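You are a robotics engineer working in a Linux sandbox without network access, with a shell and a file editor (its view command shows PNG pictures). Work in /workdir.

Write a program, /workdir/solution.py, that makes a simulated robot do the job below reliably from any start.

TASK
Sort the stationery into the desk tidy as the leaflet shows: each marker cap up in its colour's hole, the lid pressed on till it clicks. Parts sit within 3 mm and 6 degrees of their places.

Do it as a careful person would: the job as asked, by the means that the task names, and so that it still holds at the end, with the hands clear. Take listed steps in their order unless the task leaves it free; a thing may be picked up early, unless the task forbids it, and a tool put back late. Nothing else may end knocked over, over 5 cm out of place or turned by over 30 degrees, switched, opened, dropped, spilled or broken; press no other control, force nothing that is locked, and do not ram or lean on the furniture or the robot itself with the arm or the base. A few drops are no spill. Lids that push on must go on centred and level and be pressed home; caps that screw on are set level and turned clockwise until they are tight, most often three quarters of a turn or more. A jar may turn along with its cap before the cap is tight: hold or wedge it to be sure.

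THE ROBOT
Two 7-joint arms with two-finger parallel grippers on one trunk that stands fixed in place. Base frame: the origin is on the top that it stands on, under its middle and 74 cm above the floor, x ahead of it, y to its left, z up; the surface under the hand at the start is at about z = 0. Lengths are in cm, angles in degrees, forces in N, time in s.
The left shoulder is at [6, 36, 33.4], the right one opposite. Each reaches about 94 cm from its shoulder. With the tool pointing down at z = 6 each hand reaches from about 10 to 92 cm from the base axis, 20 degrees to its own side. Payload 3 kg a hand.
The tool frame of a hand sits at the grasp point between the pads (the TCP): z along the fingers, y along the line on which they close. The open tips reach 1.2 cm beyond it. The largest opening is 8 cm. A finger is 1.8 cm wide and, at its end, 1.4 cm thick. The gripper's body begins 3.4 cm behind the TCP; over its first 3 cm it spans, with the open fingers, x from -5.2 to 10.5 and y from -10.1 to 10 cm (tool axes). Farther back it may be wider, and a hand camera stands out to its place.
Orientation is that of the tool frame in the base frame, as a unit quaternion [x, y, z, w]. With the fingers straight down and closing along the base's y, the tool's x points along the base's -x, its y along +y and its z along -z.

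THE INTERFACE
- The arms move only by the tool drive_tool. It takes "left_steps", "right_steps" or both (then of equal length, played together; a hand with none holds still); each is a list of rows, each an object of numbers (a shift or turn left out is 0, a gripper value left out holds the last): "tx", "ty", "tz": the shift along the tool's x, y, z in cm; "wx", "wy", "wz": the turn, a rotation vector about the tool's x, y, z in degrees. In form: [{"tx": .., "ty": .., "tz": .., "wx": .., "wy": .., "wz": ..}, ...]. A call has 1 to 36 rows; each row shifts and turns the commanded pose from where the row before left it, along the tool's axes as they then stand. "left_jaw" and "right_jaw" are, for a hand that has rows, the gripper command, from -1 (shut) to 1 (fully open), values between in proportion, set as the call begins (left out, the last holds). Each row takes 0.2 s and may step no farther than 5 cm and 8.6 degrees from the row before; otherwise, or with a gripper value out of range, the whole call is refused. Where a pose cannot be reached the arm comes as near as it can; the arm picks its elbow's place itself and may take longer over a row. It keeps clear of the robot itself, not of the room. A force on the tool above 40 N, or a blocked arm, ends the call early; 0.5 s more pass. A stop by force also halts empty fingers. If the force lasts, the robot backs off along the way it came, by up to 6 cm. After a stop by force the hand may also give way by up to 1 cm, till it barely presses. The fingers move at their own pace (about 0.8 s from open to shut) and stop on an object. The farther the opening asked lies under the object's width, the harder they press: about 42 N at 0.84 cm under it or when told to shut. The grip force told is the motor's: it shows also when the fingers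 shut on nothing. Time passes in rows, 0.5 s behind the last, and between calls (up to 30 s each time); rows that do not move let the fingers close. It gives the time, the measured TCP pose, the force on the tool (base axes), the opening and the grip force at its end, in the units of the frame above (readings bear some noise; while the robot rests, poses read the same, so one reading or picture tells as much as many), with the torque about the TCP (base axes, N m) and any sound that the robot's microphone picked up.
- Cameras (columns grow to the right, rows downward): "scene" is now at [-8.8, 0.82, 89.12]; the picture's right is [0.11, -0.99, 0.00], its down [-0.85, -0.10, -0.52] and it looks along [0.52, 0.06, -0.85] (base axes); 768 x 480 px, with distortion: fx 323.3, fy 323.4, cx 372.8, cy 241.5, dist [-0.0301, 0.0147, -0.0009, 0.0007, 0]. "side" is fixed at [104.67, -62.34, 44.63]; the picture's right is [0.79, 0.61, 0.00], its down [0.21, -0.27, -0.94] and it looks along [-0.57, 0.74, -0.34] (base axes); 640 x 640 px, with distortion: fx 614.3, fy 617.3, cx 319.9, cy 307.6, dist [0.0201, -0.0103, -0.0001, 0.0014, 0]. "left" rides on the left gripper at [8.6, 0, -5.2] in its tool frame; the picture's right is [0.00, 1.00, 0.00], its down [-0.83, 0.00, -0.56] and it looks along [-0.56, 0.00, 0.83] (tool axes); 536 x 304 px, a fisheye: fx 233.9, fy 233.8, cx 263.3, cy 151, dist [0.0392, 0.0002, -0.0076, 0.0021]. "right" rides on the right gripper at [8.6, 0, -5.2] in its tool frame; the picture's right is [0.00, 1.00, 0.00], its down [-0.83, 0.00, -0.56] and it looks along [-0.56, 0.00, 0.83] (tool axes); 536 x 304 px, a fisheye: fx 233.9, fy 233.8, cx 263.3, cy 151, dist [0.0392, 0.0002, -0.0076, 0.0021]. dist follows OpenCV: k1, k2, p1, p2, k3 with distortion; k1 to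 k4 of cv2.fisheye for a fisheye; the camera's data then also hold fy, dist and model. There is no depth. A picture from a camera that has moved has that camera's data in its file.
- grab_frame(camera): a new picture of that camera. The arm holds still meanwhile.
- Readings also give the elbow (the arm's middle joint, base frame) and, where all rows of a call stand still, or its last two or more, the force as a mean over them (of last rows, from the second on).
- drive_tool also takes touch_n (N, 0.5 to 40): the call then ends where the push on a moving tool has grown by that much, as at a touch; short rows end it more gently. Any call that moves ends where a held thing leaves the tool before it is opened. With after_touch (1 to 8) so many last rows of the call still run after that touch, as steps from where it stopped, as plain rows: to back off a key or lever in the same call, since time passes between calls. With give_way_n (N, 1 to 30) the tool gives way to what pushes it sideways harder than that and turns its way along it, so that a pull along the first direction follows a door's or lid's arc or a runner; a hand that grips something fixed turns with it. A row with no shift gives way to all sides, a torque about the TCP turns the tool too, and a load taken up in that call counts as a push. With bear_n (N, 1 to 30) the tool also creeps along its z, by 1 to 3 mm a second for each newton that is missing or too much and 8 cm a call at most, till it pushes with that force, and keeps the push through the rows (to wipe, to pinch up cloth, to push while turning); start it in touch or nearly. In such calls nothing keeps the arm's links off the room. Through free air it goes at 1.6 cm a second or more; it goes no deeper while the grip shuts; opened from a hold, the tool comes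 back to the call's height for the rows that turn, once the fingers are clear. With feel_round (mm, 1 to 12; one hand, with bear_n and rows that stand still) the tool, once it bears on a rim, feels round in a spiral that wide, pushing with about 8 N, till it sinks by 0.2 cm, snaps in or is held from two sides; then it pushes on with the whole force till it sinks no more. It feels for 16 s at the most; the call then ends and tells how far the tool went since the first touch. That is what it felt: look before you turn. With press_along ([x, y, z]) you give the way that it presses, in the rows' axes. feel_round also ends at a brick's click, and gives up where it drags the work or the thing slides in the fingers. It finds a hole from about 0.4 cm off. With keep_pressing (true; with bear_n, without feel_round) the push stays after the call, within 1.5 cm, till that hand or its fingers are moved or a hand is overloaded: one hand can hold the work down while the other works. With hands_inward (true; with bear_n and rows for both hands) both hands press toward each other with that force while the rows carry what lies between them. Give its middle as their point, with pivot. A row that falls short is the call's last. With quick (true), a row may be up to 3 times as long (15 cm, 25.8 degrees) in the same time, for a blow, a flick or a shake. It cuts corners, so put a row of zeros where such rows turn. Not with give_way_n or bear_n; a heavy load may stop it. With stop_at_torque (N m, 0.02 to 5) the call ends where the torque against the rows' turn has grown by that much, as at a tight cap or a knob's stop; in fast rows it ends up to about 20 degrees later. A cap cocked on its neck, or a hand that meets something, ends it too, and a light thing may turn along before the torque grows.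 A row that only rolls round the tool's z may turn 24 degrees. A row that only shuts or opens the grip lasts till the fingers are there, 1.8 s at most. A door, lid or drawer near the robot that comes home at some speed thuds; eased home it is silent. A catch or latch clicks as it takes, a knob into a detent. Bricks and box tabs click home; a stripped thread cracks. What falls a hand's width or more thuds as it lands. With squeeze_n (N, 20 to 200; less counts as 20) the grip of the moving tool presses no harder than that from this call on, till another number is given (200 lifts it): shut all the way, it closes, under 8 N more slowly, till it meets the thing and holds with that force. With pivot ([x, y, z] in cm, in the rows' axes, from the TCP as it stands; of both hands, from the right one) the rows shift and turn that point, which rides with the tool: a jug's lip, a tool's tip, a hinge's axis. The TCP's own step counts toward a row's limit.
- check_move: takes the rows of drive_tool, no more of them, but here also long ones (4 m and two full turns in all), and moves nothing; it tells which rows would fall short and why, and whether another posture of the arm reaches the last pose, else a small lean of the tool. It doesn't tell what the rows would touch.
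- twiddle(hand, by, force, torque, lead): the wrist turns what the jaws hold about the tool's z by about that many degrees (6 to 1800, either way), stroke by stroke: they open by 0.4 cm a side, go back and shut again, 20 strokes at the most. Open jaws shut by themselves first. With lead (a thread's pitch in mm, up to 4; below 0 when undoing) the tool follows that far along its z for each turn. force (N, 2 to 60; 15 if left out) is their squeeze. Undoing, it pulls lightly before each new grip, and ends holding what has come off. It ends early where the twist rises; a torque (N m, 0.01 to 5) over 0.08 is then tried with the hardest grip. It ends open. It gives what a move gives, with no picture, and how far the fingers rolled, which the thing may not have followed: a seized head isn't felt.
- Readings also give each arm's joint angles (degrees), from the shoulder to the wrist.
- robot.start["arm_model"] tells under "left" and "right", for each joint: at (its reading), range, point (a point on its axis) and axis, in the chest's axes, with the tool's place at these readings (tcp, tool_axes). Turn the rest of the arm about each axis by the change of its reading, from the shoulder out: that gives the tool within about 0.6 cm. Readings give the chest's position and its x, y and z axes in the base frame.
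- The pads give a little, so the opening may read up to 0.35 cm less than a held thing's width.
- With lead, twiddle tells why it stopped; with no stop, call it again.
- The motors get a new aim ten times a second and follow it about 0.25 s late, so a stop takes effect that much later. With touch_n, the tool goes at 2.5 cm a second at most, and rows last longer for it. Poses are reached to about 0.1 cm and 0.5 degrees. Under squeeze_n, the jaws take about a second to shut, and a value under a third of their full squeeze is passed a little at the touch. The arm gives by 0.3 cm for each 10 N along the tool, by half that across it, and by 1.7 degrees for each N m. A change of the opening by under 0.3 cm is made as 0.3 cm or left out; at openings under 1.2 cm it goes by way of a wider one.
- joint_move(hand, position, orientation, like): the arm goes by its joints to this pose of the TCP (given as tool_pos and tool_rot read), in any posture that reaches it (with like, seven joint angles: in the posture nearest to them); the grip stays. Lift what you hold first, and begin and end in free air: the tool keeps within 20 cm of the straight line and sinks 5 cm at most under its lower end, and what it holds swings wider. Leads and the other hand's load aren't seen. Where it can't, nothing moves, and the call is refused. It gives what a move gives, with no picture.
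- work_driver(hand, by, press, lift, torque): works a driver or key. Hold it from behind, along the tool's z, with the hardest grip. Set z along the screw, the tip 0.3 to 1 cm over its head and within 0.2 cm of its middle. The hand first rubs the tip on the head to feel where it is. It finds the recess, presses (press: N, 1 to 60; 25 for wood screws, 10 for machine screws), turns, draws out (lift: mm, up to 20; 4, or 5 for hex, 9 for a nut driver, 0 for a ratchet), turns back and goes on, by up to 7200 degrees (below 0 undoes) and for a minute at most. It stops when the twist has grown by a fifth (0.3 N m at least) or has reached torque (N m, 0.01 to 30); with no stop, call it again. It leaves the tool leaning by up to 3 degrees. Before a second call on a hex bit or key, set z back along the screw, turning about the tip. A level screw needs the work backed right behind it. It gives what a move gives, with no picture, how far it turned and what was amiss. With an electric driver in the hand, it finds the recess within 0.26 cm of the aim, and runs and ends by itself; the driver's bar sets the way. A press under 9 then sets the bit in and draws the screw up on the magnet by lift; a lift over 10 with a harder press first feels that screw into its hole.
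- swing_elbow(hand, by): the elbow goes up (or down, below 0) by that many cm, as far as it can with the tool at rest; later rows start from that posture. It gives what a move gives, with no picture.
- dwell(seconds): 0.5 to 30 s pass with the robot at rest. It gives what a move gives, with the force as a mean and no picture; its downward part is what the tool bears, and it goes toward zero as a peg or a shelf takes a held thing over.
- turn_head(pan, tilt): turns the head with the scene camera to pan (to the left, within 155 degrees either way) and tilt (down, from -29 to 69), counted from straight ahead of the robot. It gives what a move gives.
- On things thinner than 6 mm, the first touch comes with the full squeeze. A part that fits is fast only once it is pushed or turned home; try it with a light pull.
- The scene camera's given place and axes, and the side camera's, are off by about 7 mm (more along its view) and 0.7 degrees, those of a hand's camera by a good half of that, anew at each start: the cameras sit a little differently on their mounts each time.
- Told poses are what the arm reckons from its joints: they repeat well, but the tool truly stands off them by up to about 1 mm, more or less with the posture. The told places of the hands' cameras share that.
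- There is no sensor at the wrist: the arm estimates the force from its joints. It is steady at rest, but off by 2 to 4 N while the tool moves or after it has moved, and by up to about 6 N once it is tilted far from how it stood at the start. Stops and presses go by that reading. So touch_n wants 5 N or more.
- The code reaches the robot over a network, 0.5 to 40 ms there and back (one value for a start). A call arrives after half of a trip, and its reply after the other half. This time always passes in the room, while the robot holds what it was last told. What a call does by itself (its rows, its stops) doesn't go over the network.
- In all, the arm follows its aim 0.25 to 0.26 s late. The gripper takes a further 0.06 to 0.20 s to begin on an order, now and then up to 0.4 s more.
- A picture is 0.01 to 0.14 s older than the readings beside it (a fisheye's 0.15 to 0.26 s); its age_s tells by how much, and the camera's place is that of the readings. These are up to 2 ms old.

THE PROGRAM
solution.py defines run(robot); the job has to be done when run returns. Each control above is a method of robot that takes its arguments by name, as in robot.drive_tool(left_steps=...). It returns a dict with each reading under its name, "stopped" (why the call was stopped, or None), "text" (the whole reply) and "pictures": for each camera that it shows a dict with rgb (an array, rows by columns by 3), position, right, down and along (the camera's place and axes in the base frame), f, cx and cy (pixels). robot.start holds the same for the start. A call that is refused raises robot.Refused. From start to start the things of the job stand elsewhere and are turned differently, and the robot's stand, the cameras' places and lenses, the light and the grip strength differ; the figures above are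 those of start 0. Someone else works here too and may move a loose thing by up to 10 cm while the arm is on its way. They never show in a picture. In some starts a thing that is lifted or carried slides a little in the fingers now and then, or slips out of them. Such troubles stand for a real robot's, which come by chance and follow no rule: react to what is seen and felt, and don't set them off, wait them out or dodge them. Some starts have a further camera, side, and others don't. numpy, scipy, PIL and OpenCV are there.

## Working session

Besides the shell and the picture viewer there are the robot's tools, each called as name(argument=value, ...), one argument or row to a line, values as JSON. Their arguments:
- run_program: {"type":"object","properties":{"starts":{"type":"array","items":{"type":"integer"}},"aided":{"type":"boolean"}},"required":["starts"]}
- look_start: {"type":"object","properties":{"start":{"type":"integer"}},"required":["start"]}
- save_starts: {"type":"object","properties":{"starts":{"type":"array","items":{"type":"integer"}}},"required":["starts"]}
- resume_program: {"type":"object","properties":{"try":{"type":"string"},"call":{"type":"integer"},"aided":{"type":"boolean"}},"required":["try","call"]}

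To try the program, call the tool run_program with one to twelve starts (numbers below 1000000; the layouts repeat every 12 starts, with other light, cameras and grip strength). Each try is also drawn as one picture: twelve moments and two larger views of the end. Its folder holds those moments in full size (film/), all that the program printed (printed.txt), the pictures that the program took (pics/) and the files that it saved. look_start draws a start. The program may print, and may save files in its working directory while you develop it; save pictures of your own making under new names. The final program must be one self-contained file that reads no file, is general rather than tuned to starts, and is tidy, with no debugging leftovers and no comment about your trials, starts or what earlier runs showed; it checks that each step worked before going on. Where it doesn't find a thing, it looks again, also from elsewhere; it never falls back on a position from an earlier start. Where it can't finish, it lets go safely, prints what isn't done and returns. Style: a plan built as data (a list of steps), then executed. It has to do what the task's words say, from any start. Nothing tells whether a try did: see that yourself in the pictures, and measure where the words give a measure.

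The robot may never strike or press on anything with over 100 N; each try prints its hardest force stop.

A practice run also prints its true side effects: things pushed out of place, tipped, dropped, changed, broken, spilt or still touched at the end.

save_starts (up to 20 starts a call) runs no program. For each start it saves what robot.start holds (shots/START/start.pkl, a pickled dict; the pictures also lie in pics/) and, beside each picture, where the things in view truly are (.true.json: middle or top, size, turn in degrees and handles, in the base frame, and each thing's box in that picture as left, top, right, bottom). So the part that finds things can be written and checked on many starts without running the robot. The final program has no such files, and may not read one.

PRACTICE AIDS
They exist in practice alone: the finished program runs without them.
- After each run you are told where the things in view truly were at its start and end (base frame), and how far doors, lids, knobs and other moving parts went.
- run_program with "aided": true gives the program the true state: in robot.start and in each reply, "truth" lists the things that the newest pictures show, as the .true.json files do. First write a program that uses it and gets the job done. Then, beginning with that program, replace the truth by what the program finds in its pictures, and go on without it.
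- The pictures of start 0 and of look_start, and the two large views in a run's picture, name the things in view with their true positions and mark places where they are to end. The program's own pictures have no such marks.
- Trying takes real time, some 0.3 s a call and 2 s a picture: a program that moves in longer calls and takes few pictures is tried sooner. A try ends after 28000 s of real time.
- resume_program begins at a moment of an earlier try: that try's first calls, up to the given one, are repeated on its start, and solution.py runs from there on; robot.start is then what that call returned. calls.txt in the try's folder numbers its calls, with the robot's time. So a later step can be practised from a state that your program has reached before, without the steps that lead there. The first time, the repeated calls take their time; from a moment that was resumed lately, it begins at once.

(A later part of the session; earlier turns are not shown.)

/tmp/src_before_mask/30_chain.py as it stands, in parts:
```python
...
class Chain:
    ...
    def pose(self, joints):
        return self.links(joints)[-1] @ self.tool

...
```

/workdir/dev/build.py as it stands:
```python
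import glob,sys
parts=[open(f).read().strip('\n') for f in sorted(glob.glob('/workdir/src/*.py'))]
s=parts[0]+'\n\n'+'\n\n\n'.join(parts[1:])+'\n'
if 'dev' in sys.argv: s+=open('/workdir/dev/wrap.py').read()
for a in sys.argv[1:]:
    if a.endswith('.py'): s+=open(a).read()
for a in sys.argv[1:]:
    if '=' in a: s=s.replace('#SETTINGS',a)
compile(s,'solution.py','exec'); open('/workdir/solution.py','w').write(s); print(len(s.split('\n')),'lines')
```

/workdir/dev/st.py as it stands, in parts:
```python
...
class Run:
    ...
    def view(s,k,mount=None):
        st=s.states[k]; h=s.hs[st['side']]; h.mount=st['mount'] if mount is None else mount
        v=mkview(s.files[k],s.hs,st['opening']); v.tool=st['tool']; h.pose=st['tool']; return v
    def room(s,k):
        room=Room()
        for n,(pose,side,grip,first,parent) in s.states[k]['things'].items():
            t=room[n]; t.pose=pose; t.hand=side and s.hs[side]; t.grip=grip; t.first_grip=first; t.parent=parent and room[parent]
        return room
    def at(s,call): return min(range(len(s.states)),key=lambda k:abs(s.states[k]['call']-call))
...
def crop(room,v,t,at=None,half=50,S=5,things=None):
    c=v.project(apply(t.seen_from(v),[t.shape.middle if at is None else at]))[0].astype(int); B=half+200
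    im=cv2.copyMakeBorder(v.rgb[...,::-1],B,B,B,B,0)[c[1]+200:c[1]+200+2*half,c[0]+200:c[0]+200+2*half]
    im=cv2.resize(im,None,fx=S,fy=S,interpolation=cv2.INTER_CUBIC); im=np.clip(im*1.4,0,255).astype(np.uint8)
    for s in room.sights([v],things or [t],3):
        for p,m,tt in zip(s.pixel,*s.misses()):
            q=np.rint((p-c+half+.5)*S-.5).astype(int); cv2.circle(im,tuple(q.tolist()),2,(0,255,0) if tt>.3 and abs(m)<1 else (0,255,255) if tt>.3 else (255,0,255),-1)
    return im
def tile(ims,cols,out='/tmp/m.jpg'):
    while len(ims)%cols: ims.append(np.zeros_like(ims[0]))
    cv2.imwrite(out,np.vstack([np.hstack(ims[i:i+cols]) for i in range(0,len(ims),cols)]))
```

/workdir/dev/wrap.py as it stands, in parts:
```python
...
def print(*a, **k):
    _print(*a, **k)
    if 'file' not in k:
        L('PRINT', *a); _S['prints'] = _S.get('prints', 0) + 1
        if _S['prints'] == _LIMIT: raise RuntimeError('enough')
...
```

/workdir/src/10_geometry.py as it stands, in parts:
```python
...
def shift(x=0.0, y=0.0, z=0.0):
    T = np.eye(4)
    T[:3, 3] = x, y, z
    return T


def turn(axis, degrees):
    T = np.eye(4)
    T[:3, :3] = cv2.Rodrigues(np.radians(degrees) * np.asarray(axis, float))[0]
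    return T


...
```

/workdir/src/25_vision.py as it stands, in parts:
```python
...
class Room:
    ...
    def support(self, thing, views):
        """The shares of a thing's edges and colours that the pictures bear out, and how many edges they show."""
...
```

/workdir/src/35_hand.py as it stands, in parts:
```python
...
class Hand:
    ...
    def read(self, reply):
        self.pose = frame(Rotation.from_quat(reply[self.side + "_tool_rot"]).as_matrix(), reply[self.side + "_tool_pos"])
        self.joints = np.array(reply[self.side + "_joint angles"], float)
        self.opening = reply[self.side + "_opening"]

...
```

```bash
cd /workdir && cat > /tmp/t.py <<'EOF'
exec(open('/workdir/dev/st.py').read())
r=Run('032_start226')
ks=[k for k,s in enumerate(r.states) if 523<s['call']<=622]
print([(k,r.states[k]['call'],r.states[k]['side']) for k in ks])
k0=r.at(639); room=r.room(r.at(551)+1)
t=room['second divider']; t.hand=None
good=shift(47.92,-22.74,1.45)@turn(Z,90)@turn(X,-3)
t.pose=room['second divider'].pose; print(t.pose.round(2))
good=t.pose.copy(); bad=shift(47.85,-22.54,2.4)@turn(Z,90.4)
ims=[]
for k in ks:
    v=r.view(k)
    o=[]
    for p in (good,bad):
        t.pose=p; o.append(np.round(room.support(t,[v]),2))
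    print(k,r.states[k]['call'],*o)
for p in (good,bad):
    t.pose=p
    for k in ks[-9:-6]+ks[9:10]:
        ims.append(crop(room,r.view(k),t,half=70,S=3))
tile(ims,4)
EOF
OMP_NUM_THREADS=1 python3 /tmp/t.py
```

```text
[(75, 531, 'right'), (76, 535, 'right'), (77, 539, 'right'), (78, 543, 'right'), (79, 547, 'right'), (80, 551, 'right'), (81, 555, 'right'), (82, 559, 'right'), (83, 563, 'right'), (84, 571, 'left'), (85, 578, 'right'), (86, 582, 'right'), (87, 586, 'right'), (88, 590, 'right'), (89, 594, 'right'), (90, 598, 'right'), (91, 602, 'right'), (92, 606, 'right'), (93, 610, 'right'), (94, 614, 'right'), (95, 618, 'right'), (96, 622, 'right')]
[[ -0.01  -1.    -0.01  47.99]
 [  1.    -0.01   0.07 -22.77]
 [ -0.07  -0.01   1.     1.61]
 [  0.     0.     0.     1.  ]]
75 531 [ 0.75  0.79 52.  ] [ 0.69  0.74 54.  ]
76 535 [ 0.47  0.85 37.  ] [ 0.89  0.75 29.  ]
77 539 [ 0.88  0.88 52.  ] [ 0.78  0.74 54.  ]
78 543 [ 0.78  0.73 52.  ] [ 0.73  0.68 54.  ]
79 547 [ 0.59  0.84 35.  ] [ 0.9   0.71 27.  ]
80 551 [ 0.95  0.84 52.  ] [ 0.79  0.68 54.  ]
81 555 [ 0.7   0.68 52.  ] [ 0.66  0.62 54.  ]
82 559 [ 0.56  0.83 37.  ] [ 0.93  0.72 29.  ]
83 563 [ 0.94  0.84 52.  ] [ 0.8   0.67 54.  ]
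84 571 [ 0.37  0.92 46.  ] [ 0.6   0.83 54.  ]
85 578 [ 0.78  0.69 52.  ] [ 0.78  0.63 54.  ]
86 582 [ 0.52  0.86 37.  ] [ 0.92  0.75 28.  ]
87 586 [ 0.96  0.84 52.  ] [ 0.82  0.69 54.  ]
88 590 [ 0.71  0.62 52.  ] [ 0.69  0.58 54.  ]
89 594 [ 0.51  0.82 35.  ] [ 0.95  0.71 27.  ]
90 598 [ 0.95  0.84 52.  ] [ 0.81  0.67 54.  ]
91 602 [ 0.75  0.83 52.  ] [ 0.75  0.81 54.  ]
92 606 [ 0.68  0.87 27.  ] [ 0.52  0.75 48.  ]
93 610 [ 0.89  0.86 52.  ] [ 0.78  0.7  54.  ]
94 614 [ 0.93  0.9  10.  ] [ 0.3   0.85 14.  ]
95 618 [ 0.88  0.98 36.  ] [ 0.28  0.9  38.  ]
96 622 [ 0.82  0.94 13.  ] [ 0.31  0.85 15.  ]
```

View /tmp/m.jpg

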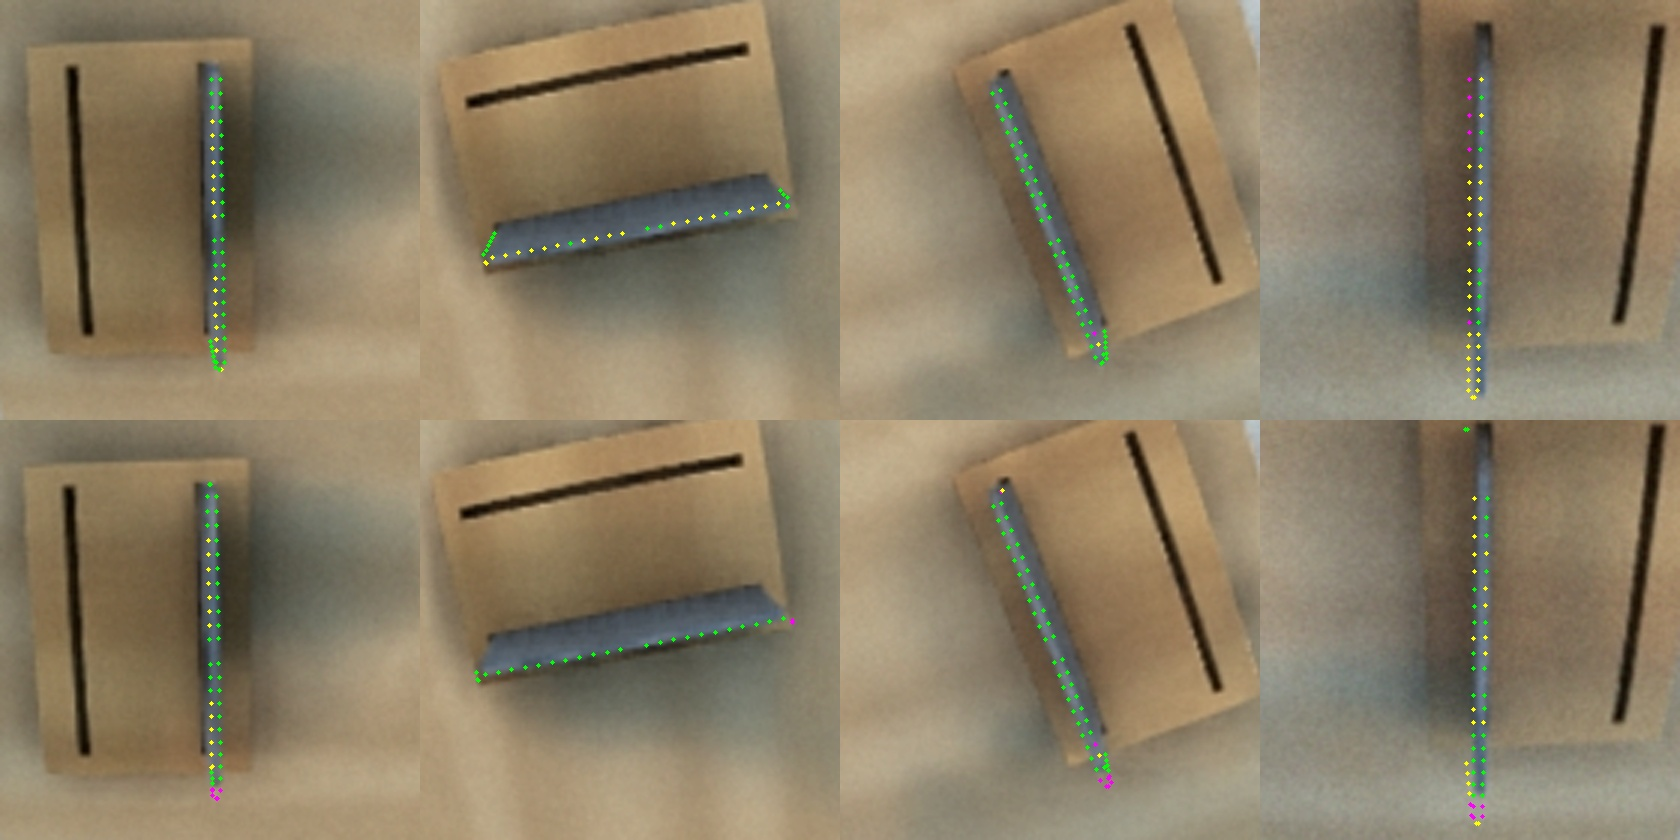

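```bash
cd /workdir && python3 dev/build.py dev dev/drop.py "_WHICH=['divider']; _STAGES=(4,5)"
```

```text
1976 lines
```

run_program(
  starts=[232,233,235,239,240,242],
  aided=true,
)

```text
start 232: the program ran to its end; ended at 1653 s after 854 calls; force stops 0; side effects: tidy divider1 on the floor; picture: runs/033_start232/film.png
truly, at the start (base frame, cm): bamboo base middle [46.5, 11.8, 1.8], turned 90.0 degrees; mesh pot middle [40.3, -14.1, 5.4], turned -163.0 degrees; marker grid middle [54.5, -13.7, 3.1], turned 170.0 degrees; red flipchart marker middle [62.8, -6.9, 1.7], turned 96.0 degrees; black flipchart marker middle [62.7, -0.7, 1.7], turned -94.0 degrees; green flipchart marker middle [62.6, 5.1, 1.7], turned 83.0 degrees; blue flipchart marker middle [62.6, 10.8, 1.7], turned 94.0 degrees; frosted case middle [46.0, 36.8, 3.2], turned -178.0 degrees; divider middle [48.0, -26.7, 3.4], turned 90.0 degrees; memo block middle [67.2, 19.2, 1.8], turned -91.0 degrees; divider middle [48.0, -22.7, 3.4], turned 90.0 degrees; memo block middle [64.5, 28.3, 1.8], turned 104.0 degrees; big pink clip middle [65.0, -16.2, 1.4], turned 160.0 degrees; big green clip middle [64.5, 39.8, 1.4], turned 25.0 degrees; frosted lid middle [46.0, 50.0, 2.3], turned 180.0 degrees; slotted block middle [48.0, -24.7, 1.7], turned 90.0 degrees
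truly, at the end (base frame, cm): bamboo base middle [46.7, 11.7, 1.8], turned 90.0 degrees; mesh pot middle [40.3, -14.1, 5.4], turned -163.0 degrees; marker grid middle [54.5, -13.7, 3.1], turned 170.0 degrees; red flipchart marker middle [62.8, -6.9, 1.7], turned 96.0 degrees; black flipchart marker middle [62.7, -0.7, 1.7], turned -94.0 degrees; green flipchart marker middle [62.6, 5.1, 1.7], turned 83.0 degrees; blue flipchart marker middle [62.6, 10.8, 1.7], turned 94.0 degrees; frosted case middle [46.7, 16.8, 4.2], turned 90.0 degrees; divider middle [46.7, 13.1, 4.3], turned -90.0 degrees; memo block middle [67.2, 19.2, 1.8], turned -91.0 degrees; divider middle [78.9, -13.5, -73.9], turned 122.0 degrees; memo block middle [64.5, 28.3, 1.8], turned 104.0 degrees; big pink clip middle [65.0, -16.2, 1.4], turned 160.0 degrees; big green clip middle [64.5, 39.8, 1.4], turned 25.0 degrees; frosted lid middle [46.0, 50.0, 2.3], turned -180.0 degrees; slotted block middle [48.0, -24.8, 1.7], turned 89.0 degrees
left ['second divider']

start 233: the program ran to its end; ended at 1164 s after 588 calls; force stops 0; side effects: none; picture: runs/033_start233/film.png
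truly, at the start (base frame, cm): bamboo base middle [46.5, 11.8, 1.8], turned 90.0 degrees; mesh pot middle [42.5, -13.2, 5.4], turned 98.0 degrees; marker grid middle [54.5, -13.7, 3.1], turned 170.0 degrees; red flipchart marker middle [62.8, -6.9, 1.7], turned 96.0 degrees; black flipchart marker middle [62.7, -0.6, 1.7], turned -94.0 degrees; green flipchart marker middle [62.6, 5.1, 1.7], turned 83.0 degrees; blue flipchart marker middle [62.6, 10.9, 1.7], turned 94.0 degrees; frosted case middle [46.0, 36.8, 3.2], turned -178.0 degrees; divider middle [48.0, -26.7, 3.4], turned 90.0 degrees; memo block middle [64.5, 24.1, 1.8], turned -74.0 degrees; divider middle [48.0, -22.7, 3.4], turned 90.0 degrees; memo block middle [65.2, 32.1, 1.8], turned 101.0 degrees; big pink clip middle [65.0, -16.2, 1.4], turned 160.0 degrees; big green clip middle [68.7, 42.3, 1.2], turned 75.0 degrees; frosted lid middle [46.0, 50.0, 2.3], turned -180.0 degrees; stationery board middle [52.5, 12.8, 0.5], turned 90.0 degrees
truly, at the end (base frame, cm): bamboo base middle [47.4, 12.0, 1.8], turned 89.0 degrees; mesh pot middle [42.6, -13.2, 5.4], turned 98.0 degrees; marker grid middle [54.6, -13.7, 3.1], turned 170.0 degrees; red flipchart marker middle [62.8, -6.9, 1.8], turned 96.0 degrees; black flipchart marker middle [62.8, -0.6, 1.8], turned -94.0 degrees; green flipchart marker middle [62.7, 5.2, 1.8], turned 83.0 degrees; blue flipchart marker middle [62.6, 10.9, 1.8], turned 94.0 degrees; frosted case middle [47.6, 17.2, 4.2], turned 89.0 degrees; divider middle [47.5, 13.4, 4.3], turned -91.0 degrees; memo block middle [64.6, 24.1, 1.8], turned -74.0 degrees; divider middle [47.7, 21.0, 4.3], turned 89.0 degrees; memo block middle [65.3, 32.1, 1.8], turned 101.0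 degrees; big pink clip middle [65.0, -16.2, 1.4], turned 160.0 degrees; big green clip middle [68.8, 42.4, 1.2], turned 75.0 degrees; frosted lid middle [46.0, 50.0, 2.3], turned -180.0 degrees; slotted block middle [48.0, -24.7, 1.7], turned 90.0 degrees
left []

start 235: the program ran to its end; ended at 3219 s after 1799 calls; force stops 0; side effects: none; picture: runs/033_start235/film.png
truly, at the start (base frame, cm): bamboo base middle [45.0, 15.3, 1.8], turned -103.0 degrees; mesh pot middle [42.5, -8.2, 5.4], turned 98.0 degrees; marker grid middle [54.5, -8.7, 3.1], turned 170.0 degrees; red flipchart marker middle [62.8, -1.9, 1.7], turned 96.0 degrees; black flipchart marker middle [62.7, 4.3, 1.7], turned -94.0 degrees; green flipchart marker middle [62.6, 10.1, 1.7], turned 83.0 degrees; blue flipchart marker middle [62.6, 15.8, 1.7], turned 94.0 degrees; frosted case middle [46.0, 41.8, 3.2], turned -178.0 degrees; divider middle [48.0, -21.7, 3.4], turned 90.0 degrees; memo block middle [67.7, 23.6, 1.8], turned -3.0 degrees; divider middle [48.0, -17.7, 3.4], turned 90.0 degrees; memo block middle [69.2, 34.1, 1.8], turned -172.0 degrees; big pink clip middle [65.0, -11.2, 1.4], turned 160.0 degrees; big green clip middle [64.5, 44.8, 1.4], turned 25.0 degrees; frosted lid middle [46.0, 55.0, 2.3], turned 180.0 degrees; slotted block middle [48.0, -19.7, 1.7], turned 90.0 degrees
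truly, at the end (base frame, cm): bamboo base middle [45.1, 15.2, 1.8], turned -103.0 degrees; mesh pot middle [42.5, -8.2, 5.4], turned 98.0 degrees; marker grid middle [54.5, -8.7, 3.1], turned 170.0 degrees; red flipchart marker middle [62.8, -1.9, 1.7], turned 96.0 degrees; black flipchart marker middle [62.7, 4.3, 1.7], turned -94.0 degrees; green flipchart marker middle [62.6, 10.1, 1.7], turned 83.0 degrees; blue flipchart marker middle [62.6, 15.8, 1.7], turned 94.0 degrees; frosted case middle [44.1, 10.1, 4.2], turned 77.0 degrees; divider middle [50.1, -14.4, 1.0], turned -158.0 degrees; memo block middle [67.7, 23.6, 1.8], turned -3.0 degrees; divider middle [44.9, 13.8, 4.3], turned -103.0 degrees; memo block middle [69.2, 34.1, 1.8], turned -172.0 degrees; big pink clip middle [65.0, -11.2, 1.4], turned 160.0 degrees; big green clip middle [64.5, 44.8, 1.4], turned 25.0 degrees; frosted lid middle [46.0, 55.0, 2.3], turned 180.0 degrees; slotted block middle [48.0, -21.0, 1.7], turned 90.0 degrees
left ['second divider']

start 239: the program ran to its end; ended at 981 s after 539 calls; force stops 0; side effects: none; picture: runs/033_start239/film.png
truly, at the start (base frame, cm): bamboo base middle [41.5, 11.8, 1.8], turned 90.0 degrees; mesh pot middle [35.1, -12.1, 5.4], turned -59.0 degrees; marker grid middle [49.5, -13.7, 3.1], turned 170.0 degrees; red flipchart marker middle [57.8, -6.9, 1.7], turned 96.0 degrees; black flipchart marker middle [57.7, -0.6, 1.7], turned -94.0 degrees; green flipchart marker middle [57.6, 5.1, 1.7], turned 83.0 degrees; blue flipchart marker middle [57.6, 10.9, 1.7], turned 94.0 degrees; frosted case middle [41.0, 36.8, 3.2], turned -178.0 degrees; divider middle [43.0, -26.7, 3.4], turned 90.0 degrees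; memo block middle [58.5, 18.8, 1.8], turned 81.0 degrees; divider middle [43.0, -22.7, 3.4], turned 90.0 degrees; memo block middle [63.4, 29.2, 1.8], turned -107.0 degrees; big pink clip middle [60.0, -16.2, 1.4], turned 160.0 degrees; big green clip middle [59.5, 39.9, 1.4], turned 25.0 degrees; frosted lid middle [41.0, 50.0, 2.3], turned -180.0 degrees; slotted block middle [43.0, -24.7, 1.7], turned 90.0 degrees
truly, at the end (base frame, cm): bamboo base middle [41.5, 11.7, 1.8], turned 90.0 degrees; mesh pot middle [35.1, -12.1, 5.4], turned -59.0 degrees; marker grid middle [49.5, -13.7, 3.1], turned 170.0 degrees; red flipchart marker middle [57.8, -6.9, 1.7], turned 96.0 degrees; black flipchart marker middle [57.7, -0.6, 1.7], turned -94.0 degrees; green flipchart marker middle [57.6, 5.1, 1.7], turned 83.0 degrees; blue flipchart marker middle [57.6, 10.9, 1.7], turned 94.0 degrees; frosted case middle [41.6, 16.9, 4.2], turned 90.0 degrees; divider middle [41.3, 15.4, 4.5], turned 0.0 degrees; memo block middle [58.5, 18.8, 1.8], turned 81.0 degrees; divider middle [41.6, 20.6, 4.3], turned 90.0 degrees; memo block middle [63.4, 29.2, 1.8], turned -107.0 degrees; big pink clip middle [60.0, -16.2, 1.4], turned 160.0 degrees; big green clip middle [59.5, 39.9, 1.4], turned 25.0 degrees; frosted lid middle [41.0, 50.0, 2.3], turned -180.0 degrees; slotted block middle [43.1, -24.9, 1.7], turned 90.0 degrees
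left ['first divider']

start 240: the program ran to its end; ended at 778 s after 425 calls; force stops 0; side effects: none; picture: runs/033_start240/film.png
truly, at the start (base frame, cm): bamboo base middle [41.5, 11.8, 1.8], turned 90.0 degrees; mesh pot middle [32.1, -22.6, 5.4], turned 175.0 degrees; marker grid middle [49.5, -13.7, 3.1], turned 170.0 degrees; red flipchart marker middle [57.8, -6.9, 1.7], turned 96.0 degrees; black flipchart marker middle [57.7, -0.7, 1.7], turned -94.0 degrees; green flipchart marker middle [57.6, 5.1, 1.7], turned 83.0 degrees; blue flipchart marker middle [57.6, 10.8, 1.7], turned 94.0 degrees; frosted case middle [41.0, 36.8, 3.2], turned -178.0 degrees; divider middle [43.0, -26.7, 3.4], turned 90.0 degrees; memo block middle [58.5, 18.8, 1.8], turned 81.0 degrees; divider middle [43.0, -22.7, 3.4], turned 90.0 degrees; memo block middle [59.5, 28.3, 1.8], turned 104.0 degrees; big pink clip middle [60.0, -16.2, 1.4], turned 160.0 degrees; big green clip middle [59.5, 39.8, 1.4], turned 25.0 degrees; frosted lid middle [41.0, 50.0, 2.3], turned 180.0 degrees; stationery board middle [47.5, 12.8, 0.5], turned 90.0 degrees
truly, at the end (base frame, cm): bamboo base middle [41.6, 11.8, 1.8], turned 90.0 degrees; mesh pot middle [32.1, -22.6, 5.4], turned 176.0 degrees; marker grid middle [49.5, -13.7, 3.1], turned 170.0 degrees; red flipchart marker middle [57.8, -6.9, 1.7], turned 96.0 degrees; black flipchart marker middle [57.7, -0.7, 1.7], turned -94.0 degrees; green flipchart marker middle [57.6, 5.1, 1.7], turned 83.0 degrees; blue flipchart marker middle [57.6, 10.8, 1.7], turned 94.0 degrees; frosted case middle [41.7, 16.9, 4.2], turned 90.0 degrees; divider middle [41.7, 13.2, 4.3], turned 90.0 degrees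; memo block middle [58.5, 18.8, 1.8], turned 81.0 degrees; divider middle [41.7, 20.7, 4.3], turned 90.0 degrees; memo block middle [59.5, 28.3, 1.8], turned 104.0 degrees; big pink clip middle [60.0, -16.2, 1.4], turned 160.0 degrees; big green clip middle [59.5, 39.8, 1.4], turned 25.0 degrees; frosted lid middle [41.0, 50.0, 2.3], turned -180.0 degrees; slotted block middle [43.0, -24.9, 1.7], turned 90.0 degrees
left []

start 242: the program ran to its end; ended at 905 s after 472 calls; force stops 0; side effects: none; picture: runs/033_start242/film.png
truly, at the start (base frame, cm): bamboo base middle [46.5, 16.8, 1.8], turned 90.0 degrees; mesh pot middle [42.5, -8.2, 5.4], turned 98.0 degrees; marker grid middle [54.5, -8.7, 3.1], turned 170.0 degrees; red flipchart marker middle [62.8, -1.9, 1.7], turned 96.0 degrees; black flipchart marker middle [62.7, 4.3, 1.7], turned -94.0 degrees; green flipchart marker middle [62.6, 10.1, 1.7], turned 83.0 degrees; blue flipchart marker middle [62.6, 15.8, 1.7], turned 94.0 degrees; frosted case middle [46.0, 41.8, 3.2], turned -178.0 degrees; divider middle [48.0, -21.7, 3.4], turned 90.0 degrees; memo block middle [60.8, 21.7, 1.8], turned 96.0 degrees; divider middle [48.0, -17.7, 3.4], turned 90.0 degrees; memo block middle [67.3, 34.1, 1.8], turned -134.0 degrees; big pink clip middle [65.0, -11.2, 1.4], turned 160.0 degrees; big green clip middle [64.5, 44.8, 1.4], turned 25.0 degrees; frosted lid middle [46.0, 55.0, 2.3], turned 180.0 degrees; slotted block middle [48.0, -19.7, 1.7], turned 90.0 degrees
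truly, at the end (base frame, cm): bamboo base middle [46.7, 16.7, 1.8], turned 90.0 degrees; mesh pot middle [42.5, -8.2, 5.4], turned 98.0 degrees; marker grid middle [54.5, -8.7, 3.1], turned 170.0 degrees; red flipchart marker middle [62.8, -1.9, 1.7], turned 96.0 degrees; black flipchart marker middle [62.7, 4.3, 1.7], turned -94.0 degrees; green flipchart marker middle [62.6, 10.1, 1.7], turned 83.0 degrees; blue flipchart marker middle [62.6, 15.8, 1.7], turned 94.0 degrees; frosted case middle [46.8, 21.8, 4.2], turned 90.0 degrees; divider middle [46.7, 25.5, 4.3], turned 90.0 degrees; memo block middle [60.8, 21.7, 1.8], turned 96.0 degrees; divider middle [45.9, -14.2, 1.0], turned -159.0 degrees; memo block middle [67.3, 34.1, 1.8], turned -134.0 degrees; big pink clip middle [65.0, -11.2, 1.4], turned 160.0 degrees; big green clip middle [64.5, 44.8, 1.4], turned 25.0 degrees; frosted lid middle [46.0, 55.0, 2.3], turned -180.0 degrees; slotted block middle [48.0, -19.7, 1.7], turned 90.0 degrees
left ['first divider']
```

```bash
cd /workdir && python3 dev/build.py && cat dev/dr.py | head -30 && python3 dev/sm.py 033 | cut -c1-900
```

```text
1857 lines
import sys,re,glob
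for pat in sys.argv[1:]:
  for f in sorted(glob.glob('/workdir/runs/%s*/log.txt'%pat)):
    out=[]
    for l in open(f):
        w=l.split()
        if len(w)<3: continue
        if w[2]=='=====': out.append('\n  '+''.join(x[:3] for x in w[3:5])+'@'+w[0])
        elif w[2]=='DROP': out.append('DROP z%s;'%re.findall(r'(-?[\d.]+)\s*\]',l)[-1])
        elif w[2]=='lower': out.append('ok' if w[3]=='True' else 'X')
        elif w[2]=='seated' and 'False' in l: m=re.search(r'False (\d) \[\s*([\d.]+)',l); out.append('S:%s'%m.group(2))
        elif w[2]=='PRINT' and not any(x in l for x in ('not in its','Everything','purpose','left [')): out.append('!%s(%s)'%(w[0],l.split(': ',1)[-1][:28].strip()))
        elif w[2]=='handed': out.append('OVER')
        elif w[2]=='slid': out.append('SLID')
        elif w[2]=='confirm':
            if 'False' in l: out.append('lost')
            else:
                m=re.search(r'TRUE d\[([^\]]*)\].*tilt(\d+)',l)
                out.append('f%s'%(('%.1f/%s'%(sum(float(x)**2 for x in m.group(1).split())**.5,m.group(2))) if m else '?'))
        elif w[2]=='FAILED': out.append('FAILED')
        elif 'Traceback' in l: out.append('CRASH')
    print(f.split('/')[-2],re.sub(r'\n  \S+ ok (?=\n)','',' '.join(out)))
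033_start232 | cas okc | firdiv !199(dropped on purpose) ok | secdiv !502(dropped on purpose) !691(the second divider isn't to be seen) !787(there is no way to take the second divider to) | secdiv !805(there is no way to take the second divider to) !823(there is no way to take the second divider to) !841(there is no way to take the second divider to) !854(854 1652.8 PRINT left ['second divider']) |
033_start233 | cas okc | firdiv !154(dropped on purpose) ok | secdiv !273(dropped on purpose) lost ok !588(588 1164.5 PRINT left []) |
033_start235 | cas !93(stopped in row 4 (left hand): the held thing) okc | firdiv lost !283(dropped on purpose) lost lost lost !777(the first divider isn't where it was seen) X3.9 Xc3.8 Xc3.6 Xc3.8 Xc3.7 Xc3.6 Xc3.5 Xc3.5 Xc3.4 !979(the first divider doesn't go in) X3.4 Xc3.2 Xc3.2 Xc3.1 Xc3.7 Xc3.1 Xc2.9 Xc1.9 Xc3.5 !1153(the first divider doesn't go in) | secdiv !1164(there is no way to take the second divider to) lost !1277(the second divider isn't to be seen) !1355(there is no way to take the second divider to) | firdiv X2.9 Xc2.9 Xc2.5 Xc2.3 Xc2.3 Xc2.2 Xc0.9 Xc1.9 Xc2.7 !1534(the first divider doesn't go in) X1.8 Xc2.1 Xc1.6 okc S3:0.63 ok | secdiv !1723(there is no way to take the second divider to) !1753(there is no way to take the second divider to) !1781(there is no way to take the second divider to) !1799(1799 3218.5 PRINT left ['second divider']) |
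033_start239 | cas okc | firdiv !151(dropped on purpose) X4.1 Xc4.2 !261(stopped in row 3 (left hand): the held thing) !301(there is no way to take the first divider to) | secdiv !347(dropped on purpose) ok | firdiv !470(there is no way to take the first divider to) !496(there is no way to take the first divider to) !522(there is no way to take the first divider to) !539(539  980.8 PRINT left ['first divider']) |
033_start240 | cas okc | firdiv !147(dropped on purpose) ok | secdiv !299(dropped on purpose) X4.1 okc !425(425  777.6 PRINT left []) |
033_start242 | cas okc | firdiv !159(dropped on purpose) !225(there is no way to take the first divider to) !251(there is no way to take the first divider to) | secdiv !298(dropped on purpose) ok | firdiv !403(there is no way to take the first divider to) !429(there is no way to take the first divider to) !455(there is no way to take the first divider to) !472(472  905.2 PRINT left ['first divider']) |
```

```bash
cd /workdir && python3 dev/dr.py 033; echo; awk '$1>=140 && $1<=232' runs/033_start242/log.txt | grep -v "travel\|jaws" | cut -c1-240; echo; awk '$1>=495 && $1<=790' runs/033_start232/log.txt | grep -v "travel\|jaws" | cut -c1-240
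```

```text
033_start232 
  cas@0 f0.1/0 ok 
  firdiv@166 DROP z15.35; lost lost f0.2/0 f0.3/0 ok 
  secdiv@469 DROP z15.22; lost lost lost !691(the second divider isn't to) f22.2/0 !787(there is no way to take the) 
  secdiv@797 !805(there is no way to take the) !823(there is no way to take the) !841(there is no way to take the) FAILED
033_start233 
  firdiv@121 DROP z15.01; f0.2/0 ok 
  secdiv@241 DROP z17.96; f0.6/0 f0.6/0 SLID lost f0.5/180 ok
033_start235 
  cas@0 !93(stopped in row 4 (left hand)) f0.1/0 ok 
  firdiv@187 f1.1/0 DROP z15.23; lost f1.8/6 lost f0.9/6 lost f1.3/6 f0.8/6 !777(the first divider isn't wher) X X X X X X X X X !979(the first divider doesn't go) X X X X X X X X X !1153(the first divider doesn't go) 
  secdiv@1153 !1164(there is no way to take the) lost lost !1277(the second divider isn't to) f44.4/90 !1355(there is no way to take the) 
  firdiv@1365 X X X X X X X X X !1534(the first divider doesn't go) X X X ok S:0.63 f0.2/37 ok 
  secdiv@1707 !1723(there is no way to take the) !1753(there is no way to take the) !1781(there is no way to take the) FAILED
033_start239 
  firdiv@123 DROP z15.66; f0.2/91 OVER X X !261(stopped in row 3 (left hand)) f0.3/98 !301(there is no way to take the) 
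  secdiv@315 DROP z15.17; f0.2/0 ok 
  firdiv@458 !470(there is no way to take the) !496(there is no way to take the) !522(there is no way to take the) FAILED
033_start240 
  firdiv@115 DROP z11.19; f0.1/0 ok 
  secdiv@262 DROP z16.37; f0.1/90 OVER X ok
033_start242 
  firdiv@126 DROP z17.5; f0.0/90 !225(there is no way to take the) !251(there is no way to take the) 
  secdiv@265 DROP z13.09; f0.1/0 ok 
  firdiv@388 !403(there is no way to take the) !429(there is no way to take the) !455(there is no way to take the) FAILED

 141  249.2  choose first divider right 131 [-0.   -1.58  3.48] 0.2 tilt 23 [ 15.  27.   6. 126.   7.  48.  15.]
 146  269.9   search first divider True [ 48.09 -17.74   1.38] y90.0 l0.0 [(1.55, 0.9), (1.46, 0.9), (1.03, 0.51), (0.98, 0.49)] TRUE d[ 0.09 -0.04 -0.07] dy0.0 tilt0
 146  269.9  approach [ 48.09 -17.74   1.38] y90.0 l0.0 [0. 0. 0. 0. 0. 0.] TRUE d[ 0.09 -0.04 -0.07] dy0.0 tilt0
 157  288.0  DROP first divider 7 31 [ 51.59 -12.73  17.5 ]
 159  292.0 PRINT first divider: dropped on purpose
 171  310.0    joint_move right [ 27.53  16.83   8.13 119.49 -20.01  61.57 -32.01]
 177  317.6   hunt first divider [(array([ 45.9, -14.5,   1.1]), 91), (array([ 48.5, -16.3,   1.8]), 2), (array([36.8,  2.8,  6.5]), 58)] [(1.16, 0.79)]
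 213  397.1   confirm first divider True [ 45.89 -12.47   1.  ] y-62.8 l90.0 TRUE d[ 0.01 -0.02  0.  ] dy31.2 tilt90
 213  397.1   search base True [46.75 16.71  0.84] y89.8 l0.0 [(1.35, 0.88), (1.3, 0.89), (0.74, 0.38), (0.81, 0.45)] TRUE d[ 0.05  0.01 -0.06] dy-0.2 tilt0
 225  417.5 PRINT first divider: there is no way to take the first divider to its place

 500  983.8  DROP second divider 11 34 [ 52.85 -10.92  15.22]
 501  985.3    stop  ['heard: thud'] [53.35, -8.18, 15.34] [0.3, -0.4, 0.9] 2.75 
 502  987.8 PRINT second divider: dropped on purpose
 518 1011.3    joint_move right [ 25.09   9.9    7.26 134.98 -42.47  27.8  -91.2 ]
 520 1013.2   hunt second divider [(array([ 48.3, -20.4,   2.7]), 5), (array([60.3,  7.6,  2.5]), 3), (array([61.7, -2.5,  4.7]), 37)] [(1.0, 0.63)]
 544 1071.7    joint_move right [ 38.79  34.19   4.42 101.77 -36.    39.11 -90.47]
 558 1094.5   confirm second divider False None 
 558 1094.5   search base True [46.57 11.64  0.85] y89.7 l0.2 [(1.41, 0.89), (1.36, 0.9), (0.77, 0.38), (0.93, 0.57)] TRUE d[-0.13 -0.06 -0.05] dy-0.3 tilt0
 558 1094.5   hunt second divider [(array([ 48.3, -20.4,   2.7]), 5), (array([46.7, -5.6,  1.9]), 0), (array([48.9, -5.7,  1.8]), 1)] [(0.6, 0.2)]
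 594 1171.9   confirm second divider False None 
 657 1264.9   hunt second divider [(array([23.3, 20.3,  2.5]), 2), (array([19.5, -3.8,  8.7]), 5), (array([ 36.3, -50. ,   4. ]), 32)] [(1.16, 0.72)]
 669 1317.6    joint_move right [ 59.86  12.35  19.45 111.42 -28.96  63.73 -66.42]
 691 1355.1   confirm second divider False None 
 691 1355.1 PRINT second divider: the second divider isn't to be seen
 768 1471.2   hunt second divider [(array([27.1, 22.2,  5.1]), 6), (array([ 49.4, -20.7,   2.5]), 1), (array([19.8, -3.7,  8.9]), 4)] [(1.21, 0.74)]
 779 1524.8   confirm second divider True [26.5  22.28  2.4 ] y3.0 l0.0 TRUE d[-20.2    9.18   0.05] dy-87.0 tilt0
 787 1538.4 PRINT second divider: there is no way to take the second divider to its place
```

```bash
cd /workdir && awk '$1>=140 && $1<=305' runs/033_start239/log.txt | grep -v "travel\|jaws" | cut -c1-200; echo; awk '$1>=200 && $1<=860' runs/033_start235/log.txt | grep -v "travel\|jaws" | cut -c1-200
```

```text
 143  253.5   search first divider True [ 43.18 -26.73   1.4 ] y90.0 l0.0 [(1.42, 0.74), (1.25, 0.73), (0.95, 0.47), (0.72, 0.29)] TRUE d[ 0.18 -0.03 -0.05] dy-0.0 tilt0
 143  253.5  approach [ 43.18 -26.73   1.4 ] y90.0 l0.0 [0. 0. 0. 0. 0. 0.] TRUE d[ 0.18 -0.03 -0.05] dy-0.0 tilt0
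 149  267.9  DROP first divider 17 36 [ 47.28 -10.11  15.66]
 150  269.4    stop  ['heard: thud'] [47.33, -7.75, 15.65] [-1.7, 1.3, 0.7] 2.68 
 151  271.9 PRINT first divider: dropped on purpose
 167  296.9   hunt first divider [(array([50. , -6.5,  2.7]), 88), (array([ 43.4, -21.9,   4.9]), 4), (array([ 43.5, -20.4,   2.5]), 5)] [(1.43, 0.94)]
 179  333.8   confirm first divider True [51.92 -6.61  2.62] y85.1 l88.8 TRUE d[ 0.07 -0.06  0.16] dy1.1 tilt91
 191  353.2  choose first divider right 261 [ 1.05 -3.3   1.95] 3.9 tilt 20 [ 30.  29.   5. 123. -26.  44. -33.]
 196  362.8   search first divider True [51.93 -6.61  2.62] y84.9 l88.8 [(1.5, 0.93), (1.45, 0.93), (0.92, 0.51), (0.76, 0.4)] TRUE d[ 0.08 -0.05  0.16] dy0.9 tilt91
 196  362.8  approach [51.93 -6.61  2.62] y84.9 l88.8 [0. 0. 0. 0. 0. 0.] TRUE d[ 0.08 -0.05  0.16] dy0.9 tilt91
 203  375.0  hand over
 221  417.8  handed over left [-0.    3.22  3.72] [ 0.   -0.71 -0.71] [58.02  2.74 34.52]
 228  430.8   line_up grip [ 0.06  0.03  0.2   0.06  0.14 -0.24] [0.87 0.68 7.  ] TRUE d[-0.33  0.07 -0.09] dy-0.3 tilt180 | parent [ 0.93  0.9  64.  ] TRUE d[ 0.05 -0.03 -0.03] dy-0.1 tilt0 drift [ 0
 234  437.1   line_up grip [ 0.05  0.04  0.24  1.75  0.13 -0.17] [0.89 0.79 6.  ] TRUE d[-0.26  0.12 -0.16] dy-2.1 tilt179 | parent [ 0.93  0.54 64.  ] TRUE d[ 0.05 -0.03 -0.03] dy-0.1 tilt0 drift [ 0
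 240  444.9    stop touch [] [45.19, 13.03, 10.31] [0.7, -0.8, 0.4] 0.2 
 240  444.9   lower False entry 1 height 0.90 [ 0.01 -0.05  4.11]
 245  449.5   line_up grip [ 0.    0.03  0.02  1.61  0.21 -0.12] [0.72 0.92 5.  ] TRUE d[-0.18  0.09  0.  ] dy-2.1 tilt178 | parent [ 0.95  0.89 64.  ] TRUE d[ 0.05 -0.03 -0.03] dy-0.1 tilt0 drift [ 0
 251  455.8   line_up grip [ 0.04  0.01  0.26  1.28  0.26 -0.05] [1.   0.68 7.  ] TRUE d[-0.38  0.14 -0.11] dy-1.9 tilt178 | parent [ 0.95  0.36 64.  ] TRUE d[ 0.05 -0.03 -0.03] dy-0.1 tilt0 drift [ 0
 258  464.7    stop touch [] [45.28, 13.04, 10.37] [0.6, 0.5, 0.9] 0.2 
 258  464.7   lower False entry 5 height 1.00 [0.02 0.01 4.17]
 261  467.9    stop stopped in row 3 (left hand): the held thing left the tool; the commanded pose is now the measured one [] [47.82, 13.21, 14.15] [-0.9, 0.2, -0.5] 0.0 [13.3, 28.7, 9.2, 109.0, 13.1,
 261  467.9 PRINT first divider: stopped in row 3 (left hand): the held thing left the tool; the commanded pose is now the measured one
 277  493.3   hunt first divider [(array([41.2, 15.5,  4.3]), 83), (array([26.9, 16.9,  8.7]), 4), (array([43.3, 14.7,  3.2]), 93)] [(1.5, 0.92)]
 289  526.1   confirm first divider True [41.74 17.29  4.06] y1.5 l81.8 TRUE d[ 0.05  0.02 -0.26] dy1.5 tilt98
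 301  544.9 PRINT first divider: there is no way to take the first divider to its place

 204  387.4   search first divider False None [(1.23, 0.6), (1.22, 0.64), (1.09, 0.6), (0.92, 0.47)] 
 217  405.3   hunt first divider [(array([ 48.5, -18. ,   2.8]), 3), (array([ 48. , -18.4,   5.2]), 7), (array([ 48.4, -22.2,   2.2]), 4)] [(1.15, 0.65)]
 253  484.8   confirm first divider True [ 48.03 -22.25   0.5 ] y89.7 l0.0 TRUE d[ 0.03 -0.55 -0.95] dy-0.3 tilt0
 265  503.1  choose first divider right 1 [0.  0.  3.5] 0.2 tilt 0 [ 16.  20.   2. 147.  -3.  13.  21.]
 270  514.8   search first divider True [ 48.23 -22.26   0.5 ] y89.6 l0.0 [(1.27, 0.62), (1.13, 0.53), (1.14, 0.62), (0.81, 0.32)] TRUE d[ 0.23 -0.56 -0.95] dy-0.4 tilt0
 270  514.8  approach [ 48.23 -22.26   0.5 ] y89.6 l0.0 [0. 0. 0. 0. 0. 0.] TRUE d[ 0.23 -0.56 -0.95] dy-0.4 tilt0
 281  533.4  DROP first divider 8 34 [ 49.82 -15.86  15.23]
 282  534.9    stop  ['heard: thud'] [50.29, -13.74, 15.37] [0.4, 0.1, -0.7] 2.66 
 283  537.2 PRINT first divider: dropped on purpose
 299  560.4   hunt first divider [(array([ 48.6, -18.7,   1.8]), 8), (array([ 48.4, -17.8,   3.9]), 6), (array([ 49.9, -18.2,   5.3]), 89)] [(1.24, 0.79)]
 335  637.0   confirm first divider False None 
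 335  637.0   hunt pot [(array([42. , -7.7,  4.2]), 2), (array([43.2,  0.3,  8.5]), 59)] [(1.01, 0.61)]
 335  637.0   hunt grid [] [(1.02, 0.53)]
 335  637.0   hunt red marker [(array([63. , -1.6,  1.8]), 90)] [(1.16, 0.66)]
 335  637.0   hunt pink clip [(array([ 65.5, -11.7,   1.4]), 2)] [(1.11, 0.68)]
 335  637.0   hunt first divider [(array([ 48.6, -18.7,   1.8]), 8), (array([ 48.1, -18.6,   5.2]), 2), (array([36.2, -6.4,  4.3]), 5)] [(1.24, 0.79)]
 371  724.8   confirm first divider True [ 47.96 -19.08   3.1 ] y89.8 l0.0 TRUE d[-0.04 -0.78  1.65] dy-0.2 tilt6
 383  743.3  choose first divider right 0 [0.  0.  3.5] 0.2 tilt 0 [  13.   17.    8.  146.   -7.   18. -152.]
 388  751.6   search first divider True [ 48.68 -18.17   3.1 ] y89.6 l0.0 [(0.92, 0.42), (1.07, 0.62), (0.97, 0.54), (0.76, 0.36)] TRUE d[0.68 0.13 1.65] dy-0.4 tilt6
 402  777.7  choose first divider left 0 [0.  0.  3.5] 0.2 tilt 0 [  42.   46.   11.   92.  -12.   43. -122.]
 410  800.7   search first divider False None [(1.0, 0.49), (0.99, 0.53), (0.82, 0.39), (0.79, 0.37)] 
 425  827.9   hunt first divider [(array([ 48.4, -19.1,   4.3]), 1), (array([37.6, -6.8,  5. ]), 5), (array([39. , -9. ,  9.1]), 7)] [(1.06, 0.61)]
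 461  902.1   confirm first divider False None 
 525  999.2   hunt first divider [(array([ 47.9, -18.8,   3.2]), 10), (array([ 50.1, -15. ,   1.1]), 91), (array([ 67.6, -48.3,   4.6]), 24)] [(1.11, 0.69)]
 562 1090.0   confirm first divider True [ 47.78 -18.64   2.12] y89.5 l7.1 TRUE d[-0.18 -0.58  0.66] dy-0.5 tilt6
 574 1108.2  choose first divider right 0 [0.  0.  3.5] 0.2 tilt 7 [   8.   19.   13.  146.   11.   15. -170.]
 579 1117.1   search first divider False None [(1.07, 0.52), (1.02, 0.52), (0.96, 0.47), (0.78, 0.32)] 
 592 1138.8   hunt first divider [(array([ 48.1, -19.1,   3.6]), 3), (array([37.4, -4.9,  3.3]), 3)] [(0.98, 0.55)]
 616 1194.6   confirm first divider False None 
 675 1287.5    joint_move right [  32.75   10.94   13.48  126.65   -3.75   42.77 -121.25]
 681 1293.1   hunt first divider [(array([ 48. , -18.7,   3.5]), 7), (array([ 50.1, -14.9,   1.1]), 93), (array([ 39.8, -47.9,   9. ]), 1)] [(1.18, 0.71)]
 718 1385.5    joint_move right [ -11.24  -44.02  -10.41  169.29  -13.29   32.79 -170.34]
 720 1386.6   confirm first divider True [ 47.76 -19.14   2.4 ] y89.6 l0.0 TRUE d[-0.24 -0.84  0.95] dy-0.4 tilt6
 728 1403.2    joint_move right [ 22.12   8.68   7.   134.37 -22.51  53.55 -34.72]
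 734 1410.9  choose first divider right 0 [0.  0.  3.5] 0.2 tilt 0 [  13.   18.    8.  146.   -8.   17. -152.]
 739 1419.1   search first divider False None [(1.0, 0.47), (0.96, 0.48), (0.92, 0.47), (0.78, 0.36)] 
 753 1445.3   hunt first divider [(array([ 48. , -19.1,   3.6]), 1), (array([42.4, -6.2,  9.5]), 2)] [(1.0, 0.55)]
 777 1505.3   confirm first divider True [ 48.2  -19.08   1.4 ] y89.6 l0.0 TRUE d[ 0.2  -0.78 -0.05] dy-0.4 tilt6
 777 1505.3 PRINT first divider: the first divider isn't where it was seen
 791 1528.5   hunt pot [(array([42.8, -7.9,  5. ]), 3)] [(1.1, 0.62)]
 791 1528.5   hunt grid [] [(1.01, 0.55)]
 803 1577.6  choose first divider right 131 [-0.   -1.58  3.48] 0.2 tilt 22 [ 13.  27.   6. 127.   6.  48.  14.]
 808 1599.8   search first divider True [ 48.14 -19.11   1.4 ] y89.7 l0.1 [(1.3, 0.69), (1.21, 0.66), (0.81, 0.34), (0.77, 0.3)] TRUE d[ 0.14 -0.81 -0.05] dy-0.3 tilt6
 808 1599.8  approach [ 48.14 -19.11   1.4 ] y89.7 l0.1 [0. 0. 0. 0. 0. 0.] TRUE d[ 0.14 -0.81 -0.05] dy-0.3 tilt6
 822 1622.5   line_up grip [-0.01 -0.   -0.06  0.18 -0.01 -0.02] [ 0.    0.35 22.  ] TRUE d[ 0.18 -0.11  0.06] dy0.2 tilt0 | parent [ 0.77  0.98 89.  ] TRUE d[ 0.13 -0.04  0.01] dy0.1 tilt0 drift [-0.
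 826 1626.7   line_up grip [ 0.    0.01 -0.05 -0.07  0.    0.01] [ 0.   0.3 22. ] TRUE d[ 0.23 -0.03  0.04] dy-0.4 tilt0 | parent [ 0.79  0.97 81.  ] TRUE d[ 0.13 -0.04  0.01] dy0.1 tilt0 drift [-0.25
 832 1634.4    stop touch [] [46.21, 12.98, 9.94] [1.4, 0.6, 0.2] 0.24 
 832 1634.4   lower False entry 1 height 0.00 [-0.05  0.06  3.92]
 837 1639.0   line_up grip [ 0.    0.02 -0.05 -0.39  0.01  0.07] [ 0.05  0.35 21.  ] TRUE d[ 0.3  -0.07  0.03] dy-0.7 tilt0 | parent [ 0.78  0.97 89.  ] TRUE d[ 0.13 -0.04  0.01] dy0.1 tilt0 drift [-0
 843 1645.4   line_up grip [ 0.19  0.01  0.04  0.04  2.26 -0.05] [ 0.15  0.31 22.  ] TRUE d[ 0.08 -0.02  0.08] dy0.1 tilt0 | parent [ 0.8   0.97 81.  ] TRUE d[ 0.13 -0.04  0.01] dy0.1 tilt0 drift [-0.
 849 1654.8    stop touch [] [46.39, 12.83, 9.83] [1.2, -0.4, 0.0] 0.24 
 849 1654.8   lower False entry 5 height 0.00 [-0.03 -0.04  3.79]
 854 1659.3   line_up grip [ 0.26  0.01 -0.07  0.07  0.42 -0.01] [ 0.05  0.34 22.  ] TRUE d[ 0.06 -0.06  0.12] dy-0.2 tilt1 | parent [ 0.71  0.97 89.  ] TRUE d[ 0.23 -0.14  0.01] dy0.1 tilt0 drift [-0
 858 1663.4   line_up grip [ 0.04 -0.01  0.06  0.29  0.1  -0.08] [ 0.1   0.31 22.  ] TRUE d[ 0.27 -0.14 -0.12] dy0.1 tilt0 | parent [ 0.88  0.97 81.  ] TRUE d[ 0.23 -0.14  0.01] dy0.1 tilt0 drift [-0.
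```

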